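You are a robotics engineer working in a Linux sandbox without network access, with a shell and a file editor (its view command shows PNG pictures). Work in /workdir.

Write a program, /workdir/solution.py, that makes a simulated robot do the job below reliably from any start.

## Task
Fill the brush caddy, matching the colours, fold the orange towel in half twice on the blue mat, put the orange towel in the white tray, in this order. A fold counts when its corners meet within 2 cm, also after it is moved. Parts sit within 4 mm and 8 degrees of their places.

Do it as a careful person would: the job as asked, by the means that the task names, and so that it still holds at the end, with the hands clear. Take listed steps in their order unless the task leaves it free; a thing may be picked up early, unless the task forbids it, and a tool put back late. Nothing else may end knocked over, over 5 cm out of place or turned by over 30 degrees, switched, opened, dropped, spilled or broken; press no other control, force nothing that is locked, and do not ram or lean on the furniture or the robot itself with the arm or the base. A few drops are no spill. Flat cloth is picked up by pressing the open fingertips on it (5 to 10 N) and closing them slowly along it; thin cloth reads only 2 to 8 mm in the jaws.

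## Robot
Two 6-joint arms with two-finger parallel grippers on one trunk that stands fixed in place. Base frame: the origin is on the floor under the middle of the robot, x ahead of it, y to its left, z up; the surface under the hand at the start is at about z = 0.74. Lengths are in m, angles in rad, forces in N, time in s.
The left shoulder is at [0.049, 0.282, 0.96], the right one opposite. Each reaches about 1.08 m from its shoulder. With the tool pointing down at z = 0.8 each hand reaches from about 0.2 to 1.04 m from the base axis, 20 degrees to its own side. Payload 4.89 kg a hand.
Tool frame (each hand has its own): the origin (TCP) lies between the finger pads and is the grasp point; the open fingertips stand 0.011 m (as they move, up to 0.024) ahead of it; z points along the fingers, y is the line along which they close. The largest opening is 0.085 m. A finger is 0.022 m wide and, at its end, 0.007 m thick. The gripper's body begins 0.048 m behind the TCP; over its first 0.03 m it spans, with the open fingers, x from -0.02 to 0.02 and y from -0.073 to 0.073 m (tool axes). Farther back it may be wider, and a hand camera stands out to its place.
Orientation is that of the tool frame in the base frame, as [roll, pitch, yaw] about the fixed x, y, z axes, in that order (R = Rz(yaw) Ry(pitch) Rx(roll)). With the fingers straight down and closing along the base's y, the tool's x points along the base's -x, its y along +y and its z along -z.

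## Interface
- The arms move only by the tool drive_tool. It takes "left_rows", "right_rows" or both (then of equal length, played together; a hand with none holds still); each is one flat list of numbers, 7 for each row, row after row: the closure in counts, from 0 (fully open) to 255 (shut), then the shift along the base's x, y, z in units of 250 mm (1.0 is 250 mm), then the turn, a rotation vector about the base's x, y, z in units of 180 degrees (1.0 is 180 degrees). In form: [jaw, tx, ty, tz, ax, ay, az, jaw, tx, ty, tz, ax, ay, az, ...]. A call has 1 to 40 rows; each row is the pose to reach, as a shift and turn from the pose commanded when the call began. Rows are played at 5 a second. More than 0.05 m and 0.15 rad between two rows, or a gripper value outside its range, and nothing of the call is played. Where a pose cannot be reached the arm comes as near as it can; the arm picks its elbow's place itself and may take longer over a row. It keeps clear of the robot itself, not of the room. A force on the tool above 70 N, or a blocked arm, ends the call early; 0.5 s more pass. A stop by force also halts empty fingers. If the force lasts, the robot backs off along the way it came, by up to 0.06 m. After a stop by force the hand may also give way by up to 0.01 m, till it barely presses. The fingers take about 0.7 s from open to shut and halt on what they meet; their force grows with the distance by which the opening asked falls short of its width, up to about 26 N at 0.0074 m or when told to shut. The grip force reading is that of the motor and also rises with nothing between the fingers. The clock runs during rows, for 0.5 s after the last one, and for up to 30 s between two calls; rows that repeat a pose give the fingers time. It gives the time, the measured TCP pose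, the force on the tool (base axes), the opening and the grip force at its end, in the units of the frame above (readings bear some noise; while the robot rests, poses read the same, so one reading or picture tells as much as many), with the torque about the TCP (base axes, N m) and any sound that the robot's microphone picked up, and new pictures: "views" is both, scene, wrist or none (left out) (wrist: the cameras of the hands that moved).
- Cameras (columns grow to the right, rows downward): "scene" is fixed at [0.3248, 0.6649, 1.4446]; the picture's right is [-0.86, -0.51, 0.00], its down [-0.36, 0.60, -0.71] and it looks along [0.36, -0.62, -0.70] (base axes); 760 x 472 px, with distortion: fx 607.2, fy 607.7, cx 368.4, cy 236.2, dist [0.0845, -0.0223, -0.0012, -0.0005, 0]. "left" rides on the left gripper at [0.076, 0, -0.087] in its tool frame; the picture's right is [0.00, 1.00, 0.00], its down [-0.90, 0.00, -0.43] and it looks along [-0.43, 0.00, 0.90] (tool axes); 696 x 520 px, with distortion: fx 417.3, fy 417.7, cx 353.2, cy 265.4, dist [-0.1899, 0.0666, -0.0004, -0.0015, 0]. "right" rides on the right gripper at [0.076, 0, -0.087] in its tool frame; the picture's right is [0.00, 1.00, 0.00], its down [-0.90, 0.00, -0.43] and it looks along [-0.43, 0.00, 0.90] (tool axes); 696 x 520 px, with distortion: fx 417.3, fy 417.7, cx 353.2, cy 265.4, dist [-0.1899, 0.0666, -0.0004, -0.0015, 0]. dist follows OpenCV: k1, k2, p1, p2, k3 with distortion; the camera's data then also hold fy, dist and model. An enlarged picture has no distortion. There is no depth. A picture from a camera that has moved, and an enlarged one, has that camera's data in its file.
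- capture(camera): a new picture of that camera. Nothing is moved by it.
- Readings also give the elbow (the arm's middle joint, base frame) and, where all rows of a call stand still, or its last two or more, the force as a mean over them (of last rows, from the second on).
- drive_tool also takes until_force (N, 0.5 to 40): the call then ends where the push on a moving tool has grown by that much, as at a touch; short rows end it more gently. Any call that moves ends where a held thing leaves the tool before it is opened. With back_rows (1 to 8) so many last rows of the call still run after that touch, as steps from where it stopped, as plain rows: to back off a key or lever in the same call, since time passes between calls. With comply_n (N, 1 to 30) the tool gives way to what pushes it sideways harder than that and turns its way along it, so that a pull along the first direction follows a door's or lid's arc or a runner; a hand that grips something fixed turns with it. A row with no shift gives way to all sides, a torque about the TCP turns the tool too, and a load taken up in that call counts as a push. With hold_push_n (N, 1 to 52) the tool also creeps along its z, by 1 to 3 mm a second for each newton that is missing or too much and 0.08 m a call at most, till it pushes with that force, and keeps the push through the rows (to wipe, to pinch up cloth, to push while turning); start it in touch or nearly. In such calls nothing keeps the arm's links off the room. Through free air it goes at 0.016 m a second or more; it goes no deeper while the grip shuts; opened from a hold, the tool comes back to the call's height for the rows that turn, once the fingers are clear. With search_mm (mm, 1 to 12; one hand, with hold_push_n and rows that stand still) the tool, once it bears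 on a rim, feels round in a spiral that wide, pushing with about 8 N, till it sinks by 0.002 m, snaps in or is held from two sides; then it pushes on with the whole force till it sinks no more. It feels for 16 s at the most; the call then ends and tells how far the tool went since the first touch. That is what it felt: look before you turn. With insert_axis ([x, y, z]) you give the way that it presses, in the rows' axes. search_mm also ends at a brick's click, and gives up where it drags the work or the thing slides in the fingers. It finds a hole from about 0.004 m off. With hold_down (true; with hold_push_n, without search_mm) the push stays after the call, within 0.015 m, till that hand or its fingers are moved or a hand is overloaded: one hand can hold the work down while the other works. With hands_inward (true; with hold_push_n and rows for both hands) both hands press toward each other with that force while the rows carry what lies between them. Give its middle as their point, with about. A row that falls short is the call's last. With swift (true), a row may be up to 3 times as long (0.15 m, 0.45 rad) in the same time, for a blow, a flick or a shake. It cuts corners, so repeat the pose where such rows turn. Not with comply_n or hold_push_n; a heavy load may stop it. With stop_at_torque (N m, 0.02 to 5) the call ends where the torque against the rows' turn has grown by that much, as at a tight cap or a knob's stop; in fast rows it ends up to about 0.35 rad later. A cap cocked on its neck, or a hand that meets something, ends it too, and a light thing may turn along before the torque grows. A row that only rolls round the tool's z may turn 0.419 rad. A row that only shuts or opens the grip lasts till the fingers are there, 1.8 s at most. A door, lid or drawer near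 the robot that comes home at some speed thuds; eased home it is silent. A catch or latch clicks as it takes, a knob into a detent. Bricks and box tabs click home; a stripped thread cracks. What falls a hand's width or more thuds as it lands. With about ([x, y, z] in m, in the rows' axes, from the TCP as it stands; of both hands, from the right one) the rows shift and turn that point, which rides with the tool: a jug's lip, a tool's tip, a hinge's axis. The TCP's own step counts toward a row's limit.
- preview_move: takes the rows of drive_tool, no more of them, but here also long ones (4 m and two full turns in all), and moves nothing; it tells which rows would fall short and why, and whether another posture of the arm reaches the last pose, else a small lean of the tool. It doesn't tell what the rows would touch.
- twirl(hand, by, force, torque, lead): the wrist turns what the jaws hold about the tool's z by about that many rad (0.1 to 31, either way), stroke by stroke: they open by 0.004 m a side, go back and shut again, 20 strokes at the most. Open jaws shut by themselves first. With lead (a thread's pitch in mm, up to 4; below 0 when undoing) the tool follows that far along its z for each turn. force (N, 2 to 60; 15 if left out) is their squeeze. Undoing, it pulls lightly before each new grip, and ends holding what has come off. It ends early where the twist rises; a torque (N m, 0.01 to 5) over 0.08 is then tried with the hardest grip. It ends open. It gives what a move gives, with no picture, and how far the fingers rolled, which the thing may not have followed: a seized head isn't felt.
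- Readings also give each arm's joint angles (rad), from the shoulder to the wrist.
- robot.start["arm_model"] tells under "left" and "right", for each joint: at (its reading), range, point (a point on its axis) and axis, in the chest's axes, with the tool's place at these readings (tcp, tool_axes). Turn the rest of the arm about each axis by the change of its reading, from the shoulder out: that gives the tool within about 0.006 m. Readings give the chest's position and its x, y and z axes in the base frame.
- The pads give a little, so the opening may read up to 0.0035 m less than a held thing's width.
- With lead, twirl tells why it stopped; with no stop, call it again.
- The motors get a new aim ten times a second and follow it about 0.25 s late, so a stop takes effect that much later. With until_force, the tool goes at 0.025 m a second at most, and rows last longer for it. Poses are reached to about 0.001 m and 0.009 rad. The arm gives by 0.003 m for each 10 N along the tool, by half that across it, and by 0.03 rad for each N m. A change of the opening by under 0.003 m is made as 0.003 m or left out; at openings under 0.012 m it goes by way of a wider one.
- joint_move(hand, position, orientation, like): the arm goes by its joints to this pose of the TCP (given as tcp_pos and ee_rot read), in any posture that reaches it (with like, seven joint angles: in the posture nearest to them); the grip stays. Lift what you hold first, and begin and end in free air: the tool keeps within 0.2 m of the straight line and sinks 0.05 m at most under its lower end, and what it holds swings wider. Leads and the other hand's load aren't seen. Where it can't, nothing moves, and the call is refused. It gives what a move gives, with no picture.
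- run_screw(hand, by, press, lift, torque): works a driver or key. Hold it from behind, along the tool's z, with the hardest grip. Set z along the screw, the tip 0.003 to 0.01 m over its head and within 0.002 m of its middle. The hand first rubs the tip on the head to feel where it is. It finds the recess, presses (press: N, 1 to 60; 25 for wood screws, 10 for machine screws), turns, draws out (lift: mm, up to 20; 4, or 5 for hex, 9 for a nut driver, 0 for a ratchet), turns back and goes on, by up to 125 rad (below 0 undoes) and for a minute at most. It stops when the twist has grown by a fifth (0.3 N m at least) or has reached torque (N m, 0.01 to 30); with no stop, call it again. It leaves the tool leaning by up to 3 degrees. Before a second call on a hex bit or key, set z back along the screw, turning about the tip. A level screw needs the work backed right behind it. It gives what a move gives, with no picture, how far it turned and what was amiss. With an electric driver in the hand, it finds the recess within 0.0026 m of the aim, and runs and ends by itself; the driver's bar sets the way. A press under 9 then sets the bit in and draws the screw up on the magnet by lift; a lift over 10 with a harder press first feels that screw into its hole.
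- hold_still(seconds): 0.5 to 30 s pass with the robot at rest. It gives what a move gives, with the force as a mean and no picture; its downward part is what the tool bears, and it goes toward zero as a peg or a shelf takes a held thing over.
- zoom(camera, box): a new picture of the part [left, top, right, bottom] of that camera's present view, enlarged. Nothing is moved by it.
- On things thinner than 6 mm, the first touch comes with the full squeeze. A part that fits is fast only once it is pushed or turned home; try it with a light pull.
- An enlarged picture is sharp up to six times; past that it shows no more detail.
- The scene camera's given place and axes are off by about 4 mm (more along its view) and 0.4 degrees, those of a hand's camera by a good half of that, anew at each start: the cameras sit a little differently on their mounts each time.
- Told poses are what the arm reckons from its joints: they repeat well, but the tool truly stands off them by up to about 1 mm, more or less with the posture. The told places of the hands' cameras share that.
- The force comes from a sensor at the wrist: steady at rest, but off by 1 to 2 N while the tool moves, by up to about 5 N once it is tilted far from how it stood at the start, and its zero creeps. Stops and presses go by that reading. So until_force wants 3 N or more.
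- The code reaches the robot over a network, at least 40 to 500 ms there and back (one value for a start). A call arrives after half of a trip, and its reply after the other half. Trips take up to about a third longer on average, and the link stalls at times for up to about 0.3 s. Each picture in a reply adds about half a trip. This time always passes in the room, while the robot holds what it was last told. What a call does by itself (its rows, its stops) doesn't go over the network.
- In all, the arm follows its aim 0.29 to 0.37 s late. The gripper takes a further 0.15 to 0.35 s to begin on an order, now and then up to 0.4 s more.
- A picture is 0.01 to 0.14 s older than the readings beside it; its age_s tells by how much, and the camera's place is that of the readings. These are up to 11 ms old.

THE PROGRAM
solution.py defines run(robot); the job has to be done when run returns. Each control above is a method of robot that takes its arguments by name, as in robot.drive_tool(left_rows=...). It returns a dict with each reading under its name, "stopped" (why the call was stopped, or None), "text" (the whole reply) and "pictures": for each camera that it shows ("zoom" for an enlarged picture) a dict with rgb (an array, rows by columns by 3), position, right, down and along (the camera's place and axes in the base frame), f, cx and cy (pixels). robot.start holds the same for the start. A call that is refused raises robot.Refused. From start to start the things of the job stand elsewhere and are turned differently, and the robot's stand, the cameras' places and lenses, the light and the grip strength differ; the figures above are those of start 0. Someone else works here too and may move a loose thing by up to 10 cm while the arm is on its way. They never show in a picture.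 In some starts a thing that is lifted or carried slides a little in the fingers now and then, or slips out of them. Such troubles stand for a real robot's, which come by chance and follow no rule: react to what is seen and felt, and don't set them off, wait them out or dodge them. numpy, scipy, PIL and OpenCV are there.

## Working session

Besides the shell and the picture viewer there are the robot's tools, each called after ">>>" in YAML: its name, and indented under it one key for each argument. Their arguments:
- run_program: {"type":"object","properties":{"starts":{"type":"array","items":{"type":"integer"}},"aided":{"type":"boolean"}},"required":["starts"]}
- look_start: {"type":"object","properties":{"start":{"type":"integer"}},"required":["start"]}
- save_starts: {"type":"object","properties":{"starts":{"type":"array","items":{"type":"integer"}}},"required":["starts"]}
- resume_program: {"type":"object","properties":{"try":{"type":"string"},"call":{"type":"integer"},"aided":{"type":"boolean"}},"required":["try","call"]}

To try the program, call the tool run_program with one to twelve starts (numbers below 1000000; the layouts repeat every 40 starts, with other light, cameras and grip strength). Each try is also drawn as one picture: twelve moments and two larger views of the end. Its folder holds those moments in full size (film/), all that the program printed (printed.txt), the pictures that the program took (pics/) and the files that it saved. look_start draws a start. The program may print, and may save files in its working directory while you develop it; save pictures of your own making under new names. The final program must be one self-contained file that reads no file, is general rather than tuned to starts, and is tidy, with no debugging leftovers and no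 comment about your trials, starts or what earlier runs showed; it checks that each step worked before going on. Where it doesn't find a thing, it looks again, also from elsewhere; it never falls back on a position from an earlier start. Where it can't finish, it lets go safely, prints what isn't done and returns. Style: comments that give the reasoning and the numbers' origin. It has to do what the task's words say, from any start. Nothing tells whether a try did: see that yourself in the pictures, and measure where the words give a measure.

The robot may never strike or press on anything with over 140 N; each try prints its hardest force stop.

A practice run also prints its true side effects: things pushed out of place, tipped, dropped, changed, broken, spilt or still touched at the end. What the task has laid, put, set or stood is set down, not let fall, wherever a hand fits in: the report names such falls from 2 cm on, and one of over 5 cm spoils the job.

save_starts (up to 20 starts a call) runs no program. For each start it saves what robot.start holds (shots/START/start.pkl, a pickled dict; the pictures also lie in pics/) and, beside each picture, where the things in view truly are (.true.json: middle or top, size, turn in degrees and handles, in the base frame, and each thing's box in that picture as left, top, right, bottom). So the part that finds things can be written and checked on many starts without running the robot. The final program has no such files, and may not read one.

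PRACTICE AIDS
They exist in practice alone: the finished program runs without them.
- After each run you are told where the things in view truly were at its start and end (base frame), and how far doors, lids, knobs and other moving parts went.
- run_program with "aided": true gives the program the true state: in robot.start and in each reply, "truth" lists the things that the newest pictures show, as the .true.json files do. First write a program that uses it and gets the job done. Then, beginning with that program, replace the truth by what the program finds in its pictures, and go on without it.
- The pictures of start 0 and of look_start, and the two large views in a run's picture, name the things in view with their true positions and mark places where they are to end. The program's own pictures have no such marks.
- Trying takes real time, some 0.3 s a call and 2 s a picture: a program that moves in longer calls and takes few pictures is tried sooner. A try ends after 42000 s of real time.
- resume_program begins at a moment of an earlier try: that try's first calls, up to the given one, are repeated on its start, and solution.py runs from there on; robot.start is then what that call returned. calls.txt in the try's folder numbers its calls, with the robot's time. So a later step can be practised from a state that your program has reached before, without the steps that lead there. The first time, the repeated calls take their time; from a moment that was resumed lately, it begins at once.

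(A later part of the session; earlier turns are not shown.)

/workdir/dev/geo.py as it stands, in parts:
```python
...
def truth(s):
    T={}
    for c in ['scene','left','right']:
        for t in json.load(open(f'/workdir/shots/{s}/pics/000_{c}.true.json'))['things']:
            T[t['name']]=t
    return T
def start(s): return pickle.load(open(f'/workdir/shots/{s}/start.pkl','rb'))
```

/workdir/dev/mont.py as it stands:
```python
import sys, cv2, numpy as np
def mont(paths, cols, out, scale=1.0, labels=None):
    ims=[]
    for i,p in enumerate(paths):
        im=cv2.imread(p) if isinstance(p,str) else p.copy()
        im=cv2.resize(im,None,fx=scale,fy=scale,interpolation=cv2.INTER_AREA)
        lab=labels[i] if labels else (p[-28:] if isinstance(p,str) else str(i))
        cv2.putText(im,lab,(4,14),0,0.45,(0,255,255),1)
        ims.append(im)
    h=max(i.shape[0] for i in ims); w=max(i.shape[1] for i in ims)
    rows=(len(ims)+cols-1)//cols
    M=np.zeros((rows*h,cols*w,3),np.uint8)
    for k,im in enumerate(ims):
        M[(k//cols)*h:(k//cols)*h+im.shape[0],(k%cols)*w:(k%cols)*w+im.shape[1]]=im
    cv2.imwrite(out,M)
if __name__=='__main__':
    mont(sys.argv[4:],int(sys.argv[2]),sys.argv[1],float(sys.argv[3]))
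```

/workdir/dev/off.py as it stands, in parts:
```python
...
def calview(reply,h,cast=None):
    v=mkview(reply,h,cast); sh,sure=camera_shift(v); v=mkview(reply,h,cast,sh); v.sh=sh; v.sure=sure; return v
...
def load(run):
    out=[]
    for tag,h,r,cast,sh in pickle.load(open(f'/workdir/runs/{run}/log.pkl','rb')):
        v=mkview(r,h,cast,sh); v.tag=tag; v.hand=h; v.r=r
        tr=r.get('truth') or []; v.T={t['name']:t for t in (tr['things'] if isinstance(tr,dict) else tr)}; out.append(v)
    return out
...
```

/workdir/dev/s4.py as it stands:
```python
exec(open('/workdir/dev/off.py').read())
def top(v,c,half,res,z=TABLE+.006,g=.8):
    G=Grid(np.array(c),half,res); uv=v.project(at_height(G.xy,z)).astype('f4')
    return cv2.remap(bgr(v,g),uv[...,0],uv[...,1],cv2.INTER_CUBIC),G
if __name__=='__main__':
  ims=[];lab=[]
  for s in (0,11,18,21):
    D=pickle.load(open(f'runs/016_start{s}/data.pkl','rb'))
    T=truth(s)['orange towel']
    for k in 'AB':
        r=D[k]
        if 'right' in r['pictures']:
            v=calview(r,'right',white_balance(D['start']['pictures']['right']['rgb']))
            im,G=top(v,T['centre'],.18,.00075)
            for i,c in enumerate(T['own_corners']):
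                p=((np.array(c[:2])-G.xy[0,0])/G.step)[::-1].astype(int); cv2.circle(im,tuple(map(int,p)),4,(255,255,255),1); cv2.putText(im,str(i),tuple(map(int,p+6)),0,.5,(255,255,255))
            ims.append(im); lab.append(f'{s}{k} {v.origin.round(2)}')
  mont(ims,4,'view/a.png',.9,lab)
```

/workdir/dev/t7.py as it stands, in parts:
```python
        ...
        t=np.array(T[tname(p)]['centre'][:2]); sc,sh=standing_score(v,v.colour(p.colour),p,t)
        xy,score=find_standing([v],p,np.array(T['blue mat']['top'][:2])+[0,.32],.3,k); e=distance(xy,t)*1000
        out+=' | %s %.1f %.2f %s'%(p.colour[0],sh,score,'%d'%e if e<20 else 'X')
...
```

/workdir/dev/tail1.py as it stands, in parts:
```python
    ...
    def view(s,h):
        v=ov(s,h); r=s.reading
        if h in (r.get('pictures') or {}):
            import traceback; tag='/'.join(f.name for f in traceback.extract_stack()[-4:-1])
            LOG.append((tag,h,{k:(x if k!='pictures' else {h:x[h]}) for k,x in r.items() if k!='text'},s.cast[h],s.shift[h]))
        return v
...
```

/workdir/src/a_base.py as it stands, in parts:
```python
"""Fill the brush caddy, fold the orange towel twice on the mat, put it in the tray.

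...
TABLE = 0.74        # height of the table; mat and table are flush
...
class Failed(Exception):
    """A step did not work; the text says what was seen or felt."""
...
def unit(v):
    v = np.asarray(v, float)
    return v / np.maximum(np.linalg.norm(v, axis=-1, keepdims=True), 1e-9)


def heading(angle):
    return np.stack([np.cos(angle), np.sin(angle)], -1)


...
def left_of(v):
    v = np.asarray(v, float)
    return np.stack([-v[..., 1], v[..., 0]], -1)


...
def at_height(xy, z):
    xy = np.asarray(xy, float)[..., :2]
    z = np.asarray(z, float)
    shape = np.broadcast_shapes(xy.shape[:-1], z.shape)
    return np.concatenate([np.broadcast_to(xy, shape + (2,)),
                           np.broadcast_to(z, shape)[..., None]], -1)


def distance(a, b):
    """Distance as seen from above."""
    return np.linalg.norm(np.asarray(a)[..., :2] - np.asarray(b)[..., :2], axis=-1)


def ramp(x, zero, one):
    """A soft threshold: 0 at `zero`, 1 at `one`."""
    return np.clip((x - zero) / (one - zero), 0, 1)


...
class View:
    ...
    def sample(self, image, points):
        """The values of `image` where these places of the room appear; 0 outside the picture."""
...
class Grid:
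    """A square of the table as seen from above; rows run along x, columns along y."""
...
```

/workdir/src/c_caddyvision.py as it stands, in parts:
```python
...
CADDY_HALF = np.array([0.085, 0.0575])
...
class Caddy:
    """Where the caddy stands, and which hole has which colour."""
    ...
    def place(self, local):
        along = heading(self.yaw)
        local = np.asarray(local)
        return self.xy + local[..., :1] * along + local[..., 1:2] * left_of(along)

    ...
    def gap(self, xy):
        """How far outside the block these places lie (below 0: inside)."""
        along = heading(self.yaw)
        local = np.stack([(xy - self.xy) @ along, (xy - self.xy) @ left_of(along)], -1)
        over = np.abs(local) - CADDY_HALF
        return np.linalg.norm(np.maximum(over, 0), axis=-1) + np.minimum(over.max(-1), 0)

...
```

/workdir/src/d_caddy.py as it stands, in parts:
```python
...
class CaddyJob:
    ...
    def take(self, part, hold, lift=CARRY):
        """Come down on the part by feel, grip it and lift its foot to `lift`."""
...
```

View /workdir/view/a.png

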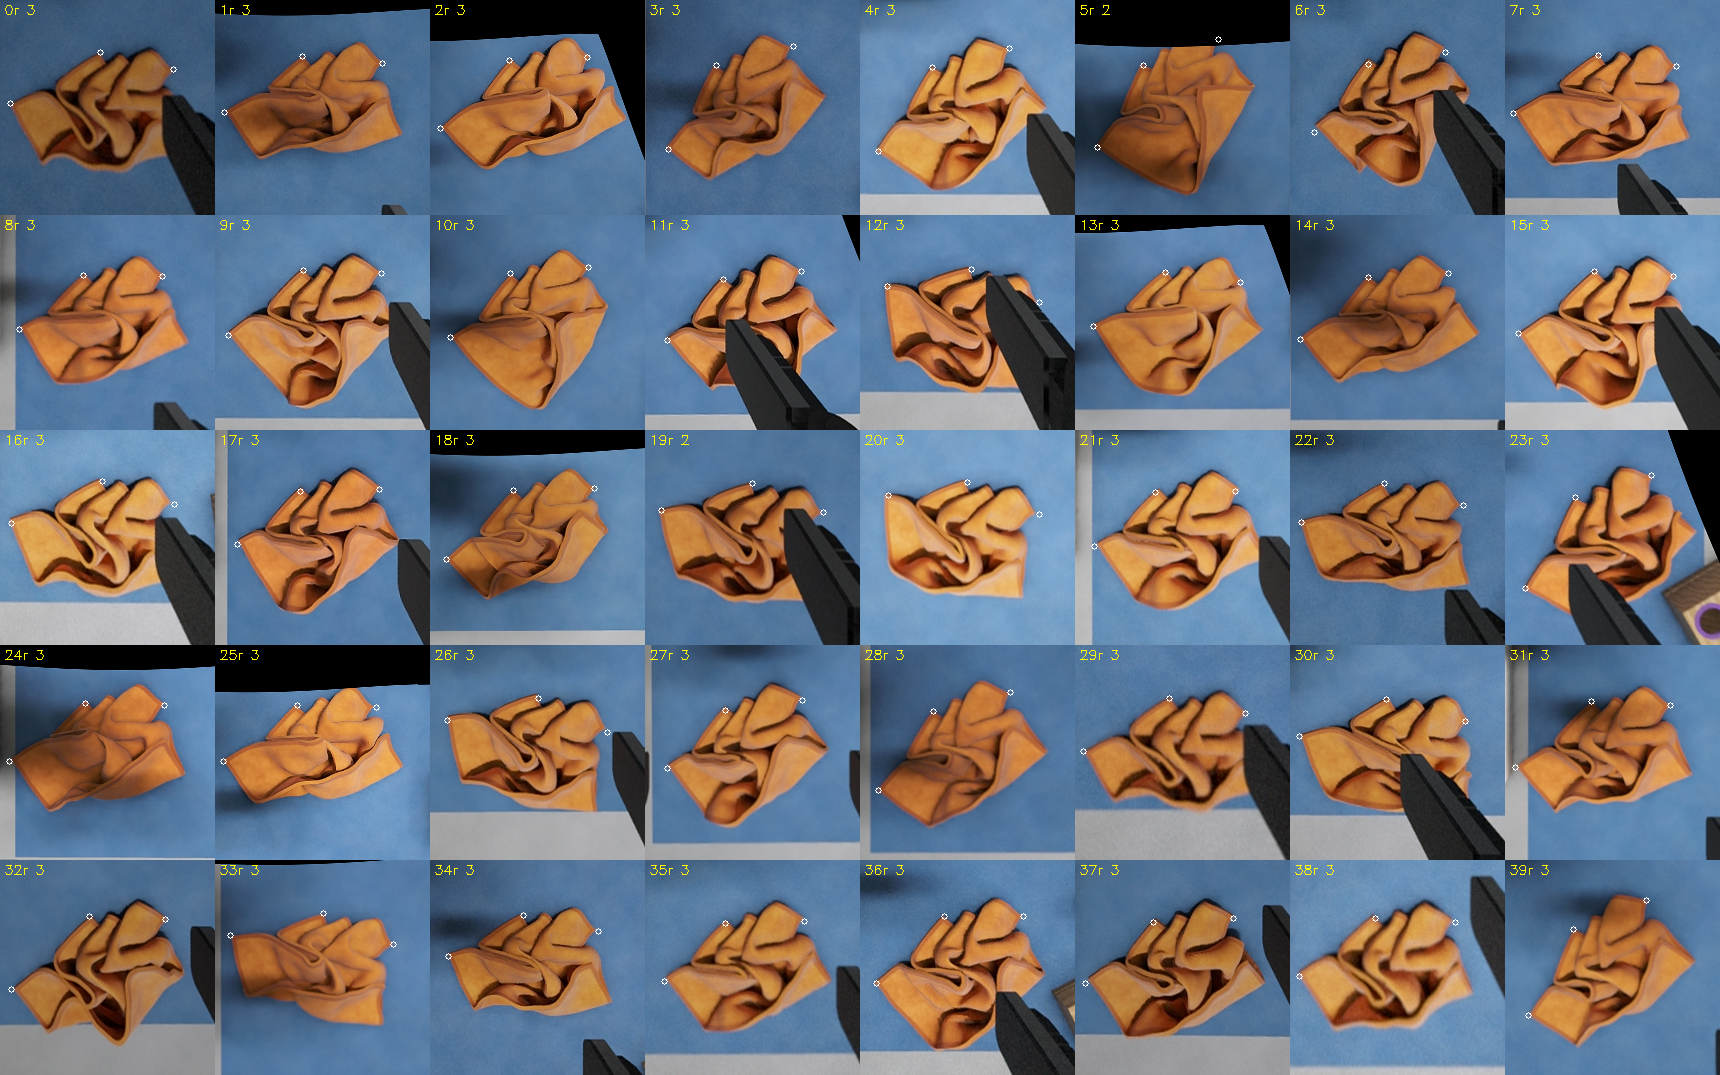

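View /workdir/view/b.png

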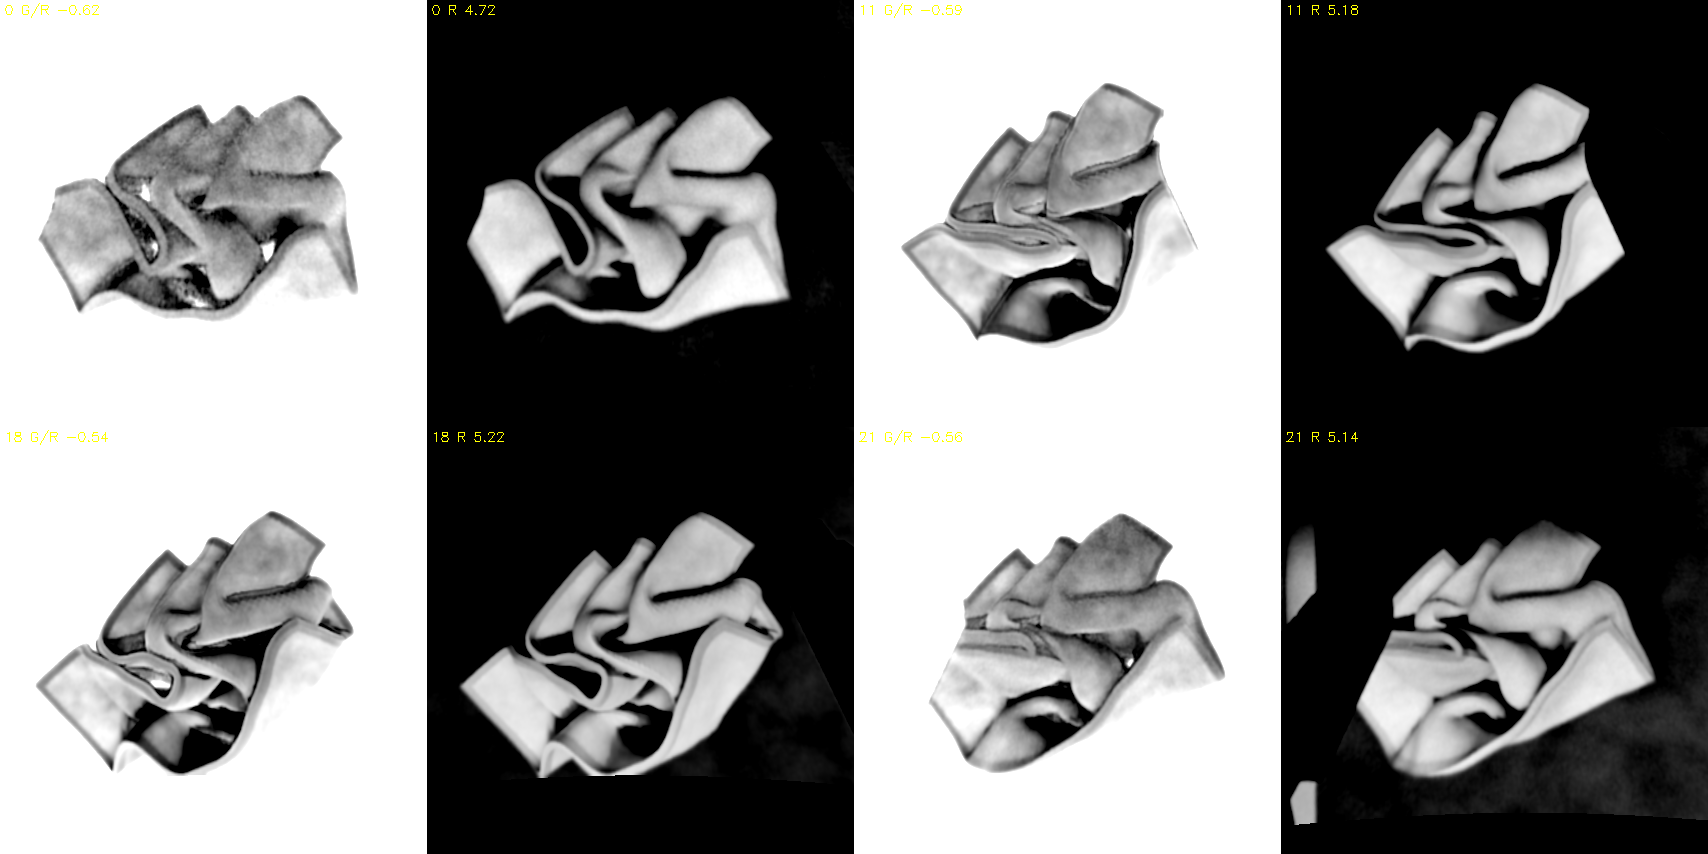

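```bash
cd /workdir && cat > dev/s6.py <<'E'
__name__='x'; exec(open('/workdir/dev/s4.py').read())
def outline(v,centre,z=TABLE+.005,half=.24):
    G=Grid(np.array(centre),half,.001); P=at_height(G.xy,z)
    warm=v.sample((v.log[...,0]-v.log[...,2]),P); free=v.sample(v.free,P)
    m=((warm>.45)&(free>.5)).astype('u1')
    m=cv2.morphologyEx(m,cv2.MORPH_OPEN,np.ones((3,3)))
    c=max(cv2.findContours(m,cv2.RETR_EXTERNAL,cv2.CHAIN_APPROX_NONE)[0],key=cv2.contourArea)[:,0]
    pts=G.xy[c[:,1],c[:,0]]
    pts=ndimage.gaussian_filter1d(pts,1,axis=0,mode='wrap')
    s=np.r_[0,np.cumsum(distance(pts,np.roll(pts,-1,0)))]
    t=np.arange(0,s[-1],.001); pts=np.stack([np.interp(t,s[:-1],pts[:,k]) for k in (0,1)],-1)
    a=np.sum(pts[:,0]*np.roll(pts[:,1],-1)-pts[:,1]*np.roll(pts[:,0],-1))
    return pts if a>0 else pts[::-1]
def cands(v,pts,z=TABLE+.005):
    R=lambda k:np.roll(pts,-k,0)
    a=unit(R(-15)-R(-4)); b=unit(R(15)-R(4))
    ang=np.arctan2(b[:,0]*a[:,1]-b[:,1]*a[:,0],(a*b).sum(1))%(2*np.pi)   # inside angle
    depth=((R(-8)+R(8))/2-pts); dd=np.sum(depth*unit(a+b),1)*(ang<2.4)
    out=[]
    for i in np.nonzero((dd==ndimage.maximum_filter1d(dd,21,mode='wrap'))&(dd>.002))[0]:
        pa,pb=R(-9)[i],R(9)[i]
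        t=np.linalg.solve(np.array([a[i],-b[i]]).T,pb-pa); c=pa+t[0]*a[i]
        hem=[]
        for leg,n in ((a[i],-left_of(a[i])),(b[i],left_of(b[i]))):
            P=c+np.linspace(.009,.017,5)[:,None,None]*leg+np.array([.0025,.004,.009,.011])[:,None]*n
            L=v.sample(v.log,at_height(P,z)).mean(0); d=L[2:].mean(0)-L[:2].mean(0)
            hem+= [d[1]-d[0],d[0]]
        seen=v.sample(v.free,at_height(c+.012*heading(np.arange(8)),z)).min()
        out.append(dict(c=c,ang=np.degrees(ang[i]),round=distance(c,pts).min()*1000,hem=np.array(hem),seen=seen,a=a[i],b=b[i]))
    return out
if 1:
  rows=[]; ims=[]
  for s in range(40):
    S=start(s); T=truth(s)['orange towel']; oc=np.array(T['own_corners']); v=calview(S,'right')
    pts=outline(v,T['centre']); im,G=top(v,T['centre'],.16,.0015)
    for k in cands(v,pts):
        if k['seen']<.9: continue
        d=distance(oc[:3],k['c']); j=d.argmin() if d.min()<.012 else 9
        rows.append([s,j,k['ang'],k['round'],*k['hem'],d.min()*1000,*((oc[d.argmin(),:2]-k['c'])@np.array([unit(k['a']+k['b']),left_of(unit(k['a']+k['b']))]).T*1000),*(k['c']-T['centre'][:2])])
  rows=np.array(rows); np.save('view/rows.npy',rows)
  np.set_printoptions(precision=2)
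  for j in (0,1,2,9):
    r=rows[rows[:,1]==j]; print(j,len(r)); print(np.percentile(r[:,2:11],[0,10,50,90,100],axis=0))
E
python3 dev/s6.py
```

```text
0 33
[[ 88.43   0.23   0.05   0.03   0.07   0.07   1.03  -4.84  -1.37]
 [ 90.51   0.69   0.06   0.06   0.08   0.09   2.02  -3.97  -0.07]
 [ 95.46   1.17   0.08   0.08   0.1    0.11   3.    -2.37   1.71]
 [ 99.07   1.5    0.1    0.12   0.12   0.14   4.42  -0.97   3.14]
 [102.98   2.02   0.11   0.13   0.13   0.15   5.67  -0.06   4.38]]
1 40
[[ 91.9    0.36   0.02  -0.     0.02   0.12   0.44  -2.7   -1.23]
 [ 93.22   0.85   0.08   0.09   0.13   0.14   0.99  -1.31   0.12]
 [ 95.73   1.25   0.11   0.16   0.16   0.19   2.26   0.29   1.32]
 [100.61   1.71   0.14   0.2    0.19   0.23   3.65   2.25   3.5 ]
 [104.69   2.06   0.15   0.24   0.2    0.33   4.65   3.14   4.65]]
2 40
[[83.19  1.17 -0.02  0.13  0.    0.08  0.51 -1.97 -5.42]
 [85.38  1.46  0.09  0.16  0.06  0.09  0.99 -0.59 -3.84]
 [89.67  1.93  0.13  0.2   0.1   0.13  2.05  0.11 -1.66]
 [92.31  2.4   0.16  0.32  0.14  0.18  4.24  1.31 -0.3 ]
 [93.51  2.57  0.17  0.37  0.16  0.25  5.47  3.29  1.26]]
9 141
[[  79.54    0.16   -0.56   -0.83   -0.58   -0.91   22.44  -42.62 -103.35]
 [  92.31    0.91   -0.05   -0.01   -0.18   -0.23   30.31   -5.76  -80.13]
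 [ 106.7     1.65    0.08    0.13    0.02    0.16   50.14   29.94  -21.49]
 [ 126.59    2.52    0.18    0.24    0.14    0.4   108.12   67.98   69.57]
 [ 136.37    3.44    0.21    0.72    0.2     0.55  182.7   162.01  138.71]]
```

```bash
cd /workdir && python3 - <<'E'
import numpy as np
np.set_printoptions(precision=2,suppress=True,linewidth=200)
r=np.load('view/rows.npy')
f=r[(r[:,1]==9)&(r[:,2]<110)&(np.minimum(r[:,4],r[:,6])>.03)]
print(f[:,[0,2,3,4,5,6,7,11,12]]*[1,1,1,1,1,1,1,100,100])
t=r[(r[:,1]<9)&(np.minimum(r[:,4],r[:,6])<.055)]
print(t[:,[0,1,2,3,4,5,6,7]])
E
```

```text
[[  0.   106.7    1.28   0.1    0.2    0.06   0.52  -8.21   1.81]
 [  2.   100.34   2.74   0.04  -0.03   0.05   0.2   -8.43  -0.66]
 [ 11.    82.87   3.44   0.17   0.18   0.08   0.53  -7.82  -1.53]
 [ 15.    91.82   2.76   0.14   0.21   0.09   0.38  -8.37   0.55]
 [ 16.   109.1    1.5    0.14   0.12   0.12   0.42  -8.25   1.93]
 [ 19.   106.33   1.01   0.09   0.2    0.05   0.53  -7.57   3.04]
 [ 20.   103.29   1.44   0.13   0.15   0.08   0.28  -7.63   3.32]
 [ 21.    92.58   2.5    0.13   0.14   0.06   0.2   -7.95  -0.62]
 [ 22.    97.4    2.38   0.1    0.15   0.05   0.4   -8.01   1.77]
 [ 23.    93.23   3.02   0.15   0.25   0.1    0.55  -7.57  -2.83]
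 [ 25.    92.31   0.16   0.14   0.1    0.14   0.15  -2.53  10.26]
 [ 30.   105.7    2.18   0.12   0.14   0.08   0.47  -7.82   2.37]
 [ 32.    98.67   2.41   0.06   0.3    0.04   0.35  -8.23   0.07]
 [ 36.    95.9    2.52   0.12   0.12   0.06   0.32  -8.52  -0.34]
 [ 37.    99.33   2.12   0.04   0.29   0.05   0.28  -7.85  -0.8 ]
 [ 38.    92.82   2.81   0.1    0.28   0.09   0.39  -8.33  -0.01]]
[[ 0.    0.   97.45  1.17  0.05  0.08  0.09  0.1 ]
 [ 5.    2.   92.5   1.17 -0.    0.33  0.    0.23]
 [24.    2.   84.19  2.08 -0.02  0.33  0.    0.19]
 [31.    1.   98.72  1.27  0.02  0.24  0.02  0.33]
 [38.    2.   92.28  2.4   0.1   0.16  0.05  0.09]]
```

```bash
cd /workdir && cat > dev/s7.py <<'E'
exec(open('/workdir/dev/off.py').read())
im=np.full((800,900,3),255,np.uint8)
def px(p): return (int(400+p[1]*1000),int(330+p[0]*1000))
cv2.rectangle(im,px((-.21,-.21)),px((.21,.21)),(255,100,0),2)
cv2.rectangle(im,px((-.04-.117,-.35-.117)),px((-.04+.117,-.35+.117)),(100,100,100),2)
cv2.rectangle(im,px((-.213,-.195)),px((.1,.115)),(0,140,255),1)
for s in range(40):
    T=truth(s); m=np.array(T['blue mat']['top'][:2]); c=T['brush caddy']
    if s==0: print(c)
    yaw=np.radians(c.get('turn',c.get('turned',c.get('yaw_deg',0))))
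    C=Caddy(np.array(c['centre'][:2])-m,yaw); P=C.place(CADDY_HALF*np.array([(1,1),(1,-1),(-1,-1),(-1,1)]))
    col=tuple(int(x) for x in np.random.default_rng(s).integers(0,200,3))
    if P[:,1].min()<.27:
        cv2.polylines(im,[np.array([px(p) for p in P])],True,col,1); cv2.putText(im,str(s),px(C.xy),0,.5,col,1)
    oc=np.array(T['orange towel']['own_corners'])[:,:2]-m
    for k in range(3): cv2.circle(im,px(oc[k]),2,[(0,0,255),(0,160,0),(255,0,0)][k],-1)
    if C.gap(oc[0])<.1: print(s,round(float(C.gap(oc[0])),3))
cv2.imwrite('view/a.png',im)
E
python3 dev/s7.py
```

```text
{'name': 'brush caddy', 'centre': [0.693, 0.152, 0.758], 'size': [0.17, 0.115, 0.036], 'yaw': 3.0, 'tilt': 0, 'foot_top_z': [0.74, 0.776], 'box': [587, 245, 714, 396]}
16 0.097
36 0.1
```

View /workdir/view/a.png

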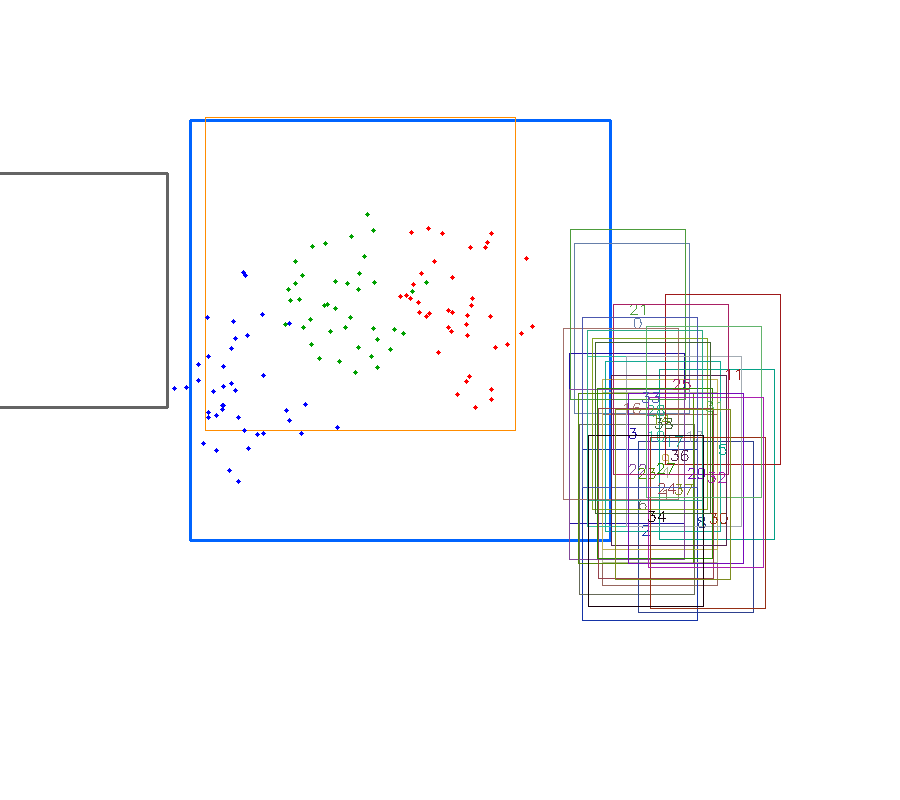

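```bash
cd /workdir && cat > src/e_towelvision.py <<'E'
# ---------------------------------------------------------------- seeing the towel and the tray

SIDE = 0.31     # of the square towel, measured lying flat
PLY = 0.006     # one layer of it lies this high


class Outline:
    """The towel's rim as seen from above at height z: points 1 mm apart, anticlockwise."""

    def __init__(self, view, centre, z=TABLE + 0.005, half=0.3):
        self.view, self.z = view, z
        grid = Grid(centre, half, 0.001)
        places = at_height(grid.xy, z)
        # Red over blue, in logarithms, is about 1.2 on the towel, 0 on grey and -0.8 on the mat.
        warm = view.sample((view.log[..., 0] - view.log[..., 2]) * view.free, places)
        mask = cv2.morphologyEx(np.uint8(warm > 0.45), cv2.MORPH_OPEN, np.ones((3, 3)))
        rims = cv2.findContours(mask, cv2.RETR_EXTERNAL, cv2.CHAIN_APPROX_NONE)[0]
        rim = max(rims, key=cv2.contourArea, default=None)
        if rim is None or cv2.contourArea(rim) * grid.step ** 2 < 0.002:
            raise Failed("the towel is not in sight")
        self.area = cv2.contourArea(rim) * grid.step ** 2
        xy = ndimage.gaussian_filter1d(grid.xy[rim[:, 0, 1], rim[:, 0, 0]], 1, 0, mode="wrap")
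        if np.sum(left_of(xy) * np.roll(xy, -1, 0)) < 0:
            xy = xy[::-1]
        way = np.cumsum(distance(xy, np.roll(xy, 1, 0)))
        self.xy = np.stack([np.interp(np.arange(way[0], way[-1], 0.001), way, part)
                            for part in xy.T], -1)
        # Where a finger or the picture's border cuts it, the rim is not the towel's own.
        around = self.xy[:, None] + 0.004 * heading(np.arange(6) * np.pi / 3)
        self.seen = view.sample(view.free, at_height(around, z)).min(1) > 0.5
        self.seen &= np.abs(self.xy - centre[:2]).max(1) < half - 0.003
        self.middle = (self.xy.min(0) + self.xy.max(0)) / 2

    def corners(self):
        """The places where the rim turns by about a right angle."""
        def on(steps):
            return np.roll(self.xy, -steps, 0)

        back, forth = unit(on(-15) - on(-4)), unit(on(15) - on(4))
        angle = np.arctan2(np.sum(left_of(forth) * back, 1), np.sum(forth * back, 1))
        sharp = np.sum((on(-8) + on(8) - 2 * self.xy) * unit(back + forth), 1)
        sharp *= np.abs(angle - np.pi / 2) < 0.6
        peaks = (sharp == ndimage.maximum_filter1d(sharp, 21, mode="wrap")) & (sharp > 0.004)
        whole = ndimage.minimum_filter1d(self.seen, 25, mode="wrap")
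        return [Corner(self, index) for index in np.nonzero(peaks & whole)[0]]


class Corner:
    """A corner of an outline. Its legs lead along the rim: clockwise, then anticlockwise."""

    def __init__(self, outline, index):
        self.index = index
        points, self.legs, self.lengths = [], [], []
        for way in (-1, 1):
            rim = outline.xy.take(index + way * np.arange(4, 80), 0, mode="wrap")
            count = 12
            for _ in range(3):      # a line through the rim, as far as the rim keeps to it
                middle = rim[:min(count, 36)].mean(0)
                leg = unit(rim[min(count, 36) // 2:min(count, 36)].mean(0) - middle)
                off = np.abs((rim - middle) @ left_of(leg)) > 0.002
                count = max(np.argmax(np.append(off, True)), 8)
            points.append(middle)
            self.legs.append(leg)
            self.lengths.append(0.001 * (count + 4))
        back, forth = self.legs
        square = max(left_of(forth) @ back, 0.3)
        self.xy = points[0] + back * ((points[1] - points[0]) @ left_of(forth)) / square
        # A crease may look like a corner too. A true one is square, has straight legs and a hem
        # along both: a band 6 mm wide whose green over red is 0.06 to 0.2 lower in logarithms.
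        redness = outline.view.log[..., 0] - outline.view.log[..., 1]
        hems = []
        for leg, inward in ((back, -left_of(back)), (forth, left_of(forth))):
            places = (self.xy + np.linspace(0.009, 0.017, 5)[:, None, None] * leg
                      + np.array([0.0025, 0.004, 0.009, 0.011])[:, None] * inward)
            across = outline.view.sample(redness, at_height(places, outline.z)).mean(0)
            hems.append(across[:2].mean() - across[2:].mean())
        self.score = (ramp(abs(back @ forth), 0.45, 0.2) * ramp(min(hems), -0.03, 0.06)
                      * ramp(max(self.lengths), 0.024, 0.036))
E
cat > dev/s8.py <<'E'
__name__='x'; exec(open('/workdir/dev/s4.py').read())
rows=[]
for s in range(40):
    S=start(s); T=truth(s)['orange towel']; oc=np.array(T['own_corners']); v=calview(S,'right')
    t=time.time(); o=Outline(v,np.array(T['centre'])); C=o.corners(); t=time.time()-t
    for k in C:
        d=distance(oc[:3],k.xy); j=d.argmin() if d.min()<.012 else 9
        rows.append([s,j,k.score,np.degrees(np.arccos(k.legs[0]@k.legs[1])),*np.array(k.lengths)*1000,d.min()*1000,*(k.xy-T['centre'][:2])*100])
rows=np.array(rows); np.set_printoptions(precision=2); print(t)
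for j in (0,1,2):
    r=rows[rows[:,1]==j]; print(j,len(r)); print(np.percentile(r[:,2:7],[0,10,50,100],axis=0))
print(rows[(rows[:,1]==9)&(rows[:,2]>.15)])
print(rows[(rows[:,1]<9)&(rows[:,2]<.7)])
E
python3 dev/s8.py
```

```text
0.04249072074890137
0 34
[[  0.18  92.14  17.    38.     1.71]
 [  0.47  96.54  21.3   40.     2.54]
 [  0.99 101.74  26.5   43.     3.73]
 [  1.   113.95  41.    47.     6.44]]
1 40
[[  0.45  91.72  17.    54.     0.76]
 [  0.97  94.67  18.9   55.9    1.92]
 [  1.    97.04  21.    61.     2.89]
 [  1.   106.5   26.    73.     5.25]]
2 40
[[ 0.18 77.83 37.   54.    0.74]
 [ 1.   81.23 38.8  58.    1.31]
 [ 1.   87.25 47.5  69.    2.45]
 [ 1.   93.53 54.   80.    5.92]]
[[  0.     9.     0.63 105.98  46.    30.    47.35  -9.1    6.71]
 [  1.     9.     0.24  85.24  80.    51.   112.47   4.31  12.09]
 [  1.     9.     0.52 102.8   45.    38.    45.49  -9.85   5.92]
 [  2.     9.     0.42 103.69  21.    31.    37.96  -8.4   -0.57]
 [  2.     9.     0.26  75.    28.    17.    53.97  -3.19  10.98]
 [  2.     9.     0.7  105.41  40.    31.    43.44 -10.55   4.61]
 [  3.     9.     0.54 105.73  45.    37.    48.33 -11.13   1.91]
 [  4.     9.     0.33  99.85  19.    30.    34.43  -7.85  -2.2 ]
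 [  4.     9.     0.56 108.04  48.    33.    51.01 -10.49   1.59]
 [  6.     9.     0.53 107.51  48.    29.    52.67 -10.79   2.72]
 [  7.     9.     0.22 101.13  23.    29.    34.97  -8.29   1.36]
 [  8.     9.     0.17 109.17  21.    31.    35.75  -7.92  -0.07]
 [  9.     9.     0.53 108.5   48.    28.    50.91 -10.18   4.7 ]
 [ 10.     9.     0.82 103.06  46.    39.    49.31 -11.16   3.75]
 [ 11.     9.     0.33  79.8   28.    20.    32.3   -7.94  -1.46]
 [ 11.     9.     0.37 109.73  46.    23.    50.34 -10.06   3.01]
 [ 13.     9.     1.    94.8   46.    39.    47.1   -9.74   6.08]
 [ 14.     9.     0.41 106.44  43.    40.    50.74 -10.15   3.5 ]
 [ 15.     9.     0.25  91.32  27.    22.    33.34  -8.38   0.64]
 [ 15.     9.     0.6  107.45  47.    27.    49.25  -9.85   5.33]
 [ 16.     9.     0.51 108.86  38.    26.    51.53  -8.81   6.74]
 [ 17.     9.     0.37 107.1   48.    31.    50.78 -10.12   4.51]
 [ 18.     9.     0.8   99.54  49.    46.    48.56 -10.28   4.84]
 [ 20.     9.     0.38 110.8   46.    29.    49.13  -7.37   8.05]
 [ 21.     9.     0.48 109.33  46.    31.    47.64  -9.75   4.18]
 [ 22.     9.     0.3  104.08  22.    29.    37.07  -7.93   1.81]
 [ 23.     9.     0.63 104.2   46.    27.    48.2  -10.72   1.33]
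 [ 23.     9.     0.33  87.23  28.    22.    32.12  -7.64  -2.8 ]
 [ 24.     9.     0.38  87.21  53.    54.   111.19   3.62  11.9 ]
 [ 24.     9.     0.38 101.44  50.    43.    49.07 -10.24   4.91]
 [ 25.     9.     0.21 103.16  17.    35.    38.4   -8.32  -0.09]
 [ 25.     9.     0.83  93.09  34.    16.    45.48  -2.65  10.16]
 [ 27.     9.     0.48 108.83  48.    40.    53.5  -10.26   2.85]
 [ 28.     9.     0.51 102.76  47.    43.    49.78 -10.85   1.92]
 [ 29.     9.     0.6  105.31  45.    29.    52.53  -9.24   5.53]
 [ 30.     9.     0.18 109.97  27.    29.    39.7   -7.76   2.47]
 [ 31.     9.     0.18  88.51  80.    80.   108.68   3.39  11.9 ]
 [ 31.     9.     0.33 106.62  36.    38.    51.49 -10.03   4.54]
 [ 32.     9.     0.61 107.33  48.    29.    53.48 -10.13   4.39]
 [ 33.     9.     0.56  83.14  80.    54.   120.46   8.62   8.93]
 [ 33.     9.     0.67  98.83  45.    45.    48.44  -7.6    8.47]
 [ 34.     9.     0.37  87.97  64.    57.   108.46   5.33  11.33]
 [ 34.     9.     0.39 107.27  30.    32.    51.07  -9.12   5.81]
 [ 35.     9.     0.73 105.48  48.    38.    52.17  -9.88   3.52]
 [ 36.     9.     0.24 101.05  21.    27.    32.5   -8.47  -0.27]
 [ 37.     9.     0.19 102.12  19.    28.    35.86  -7.82  -0.79]
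 [ 37.     9.     0.5  108.89  49.    30.    51.33  -9.79   3.21]
 [ 38.     9.     0.42 100.97  21.    29.    34.85  -8.25   0.05]
 [ 38.     9.     0.65 106.75  46.    36.    54.19  -9.63   4.24]
 [ 39.     9.     0.15  90.28  80.    80.   114.52  -0.96  12.23]]
[[  1.     0.     0.53 108.48  33.    42.     1.77  -6.6    8.85]
 [  2.     0.     0.18 113.95  23.    38.     3.37  -7.52   7.29]
 [  5.     2.     0.34  90.76  48.    63.     1.89   5.91 -12.71]
 [  7.     0.     0.55 108.19  29.    39.     3.99  -6.11   9.22]
 [ 19.     1.     0.45 106.5   21.    54.     4.44  -8.1   -0.33]
 [ 22.     0.     0.67 106.41  25.    40.     3.4   -4.78   9.57]
 [ 24.     2.     0.18  87.82  51.    80.     2.85   1.3  -14.4 ]
 [ 25.     0.     0.41 110.32  21.    40.     4.54  -6.82   7.66]
 [ 26.     0.     0.55 108.21  28.    41.     5.68  -3.37  10.27]
 [ 30.     0.     0.24 112.94  28.    39.     3.27  -4.75  10.09]
 [ 31.     1.     0.52  97.95  20.    57.     1.43  -7.41  -3.21]
 [ 33.     0.     0.45 109.77  36.    43.     5.92  -3.57  10.17]
 [ 34.     0.     0.63 107.03  27.    41.     5.07  -5.53   8.75]]
```

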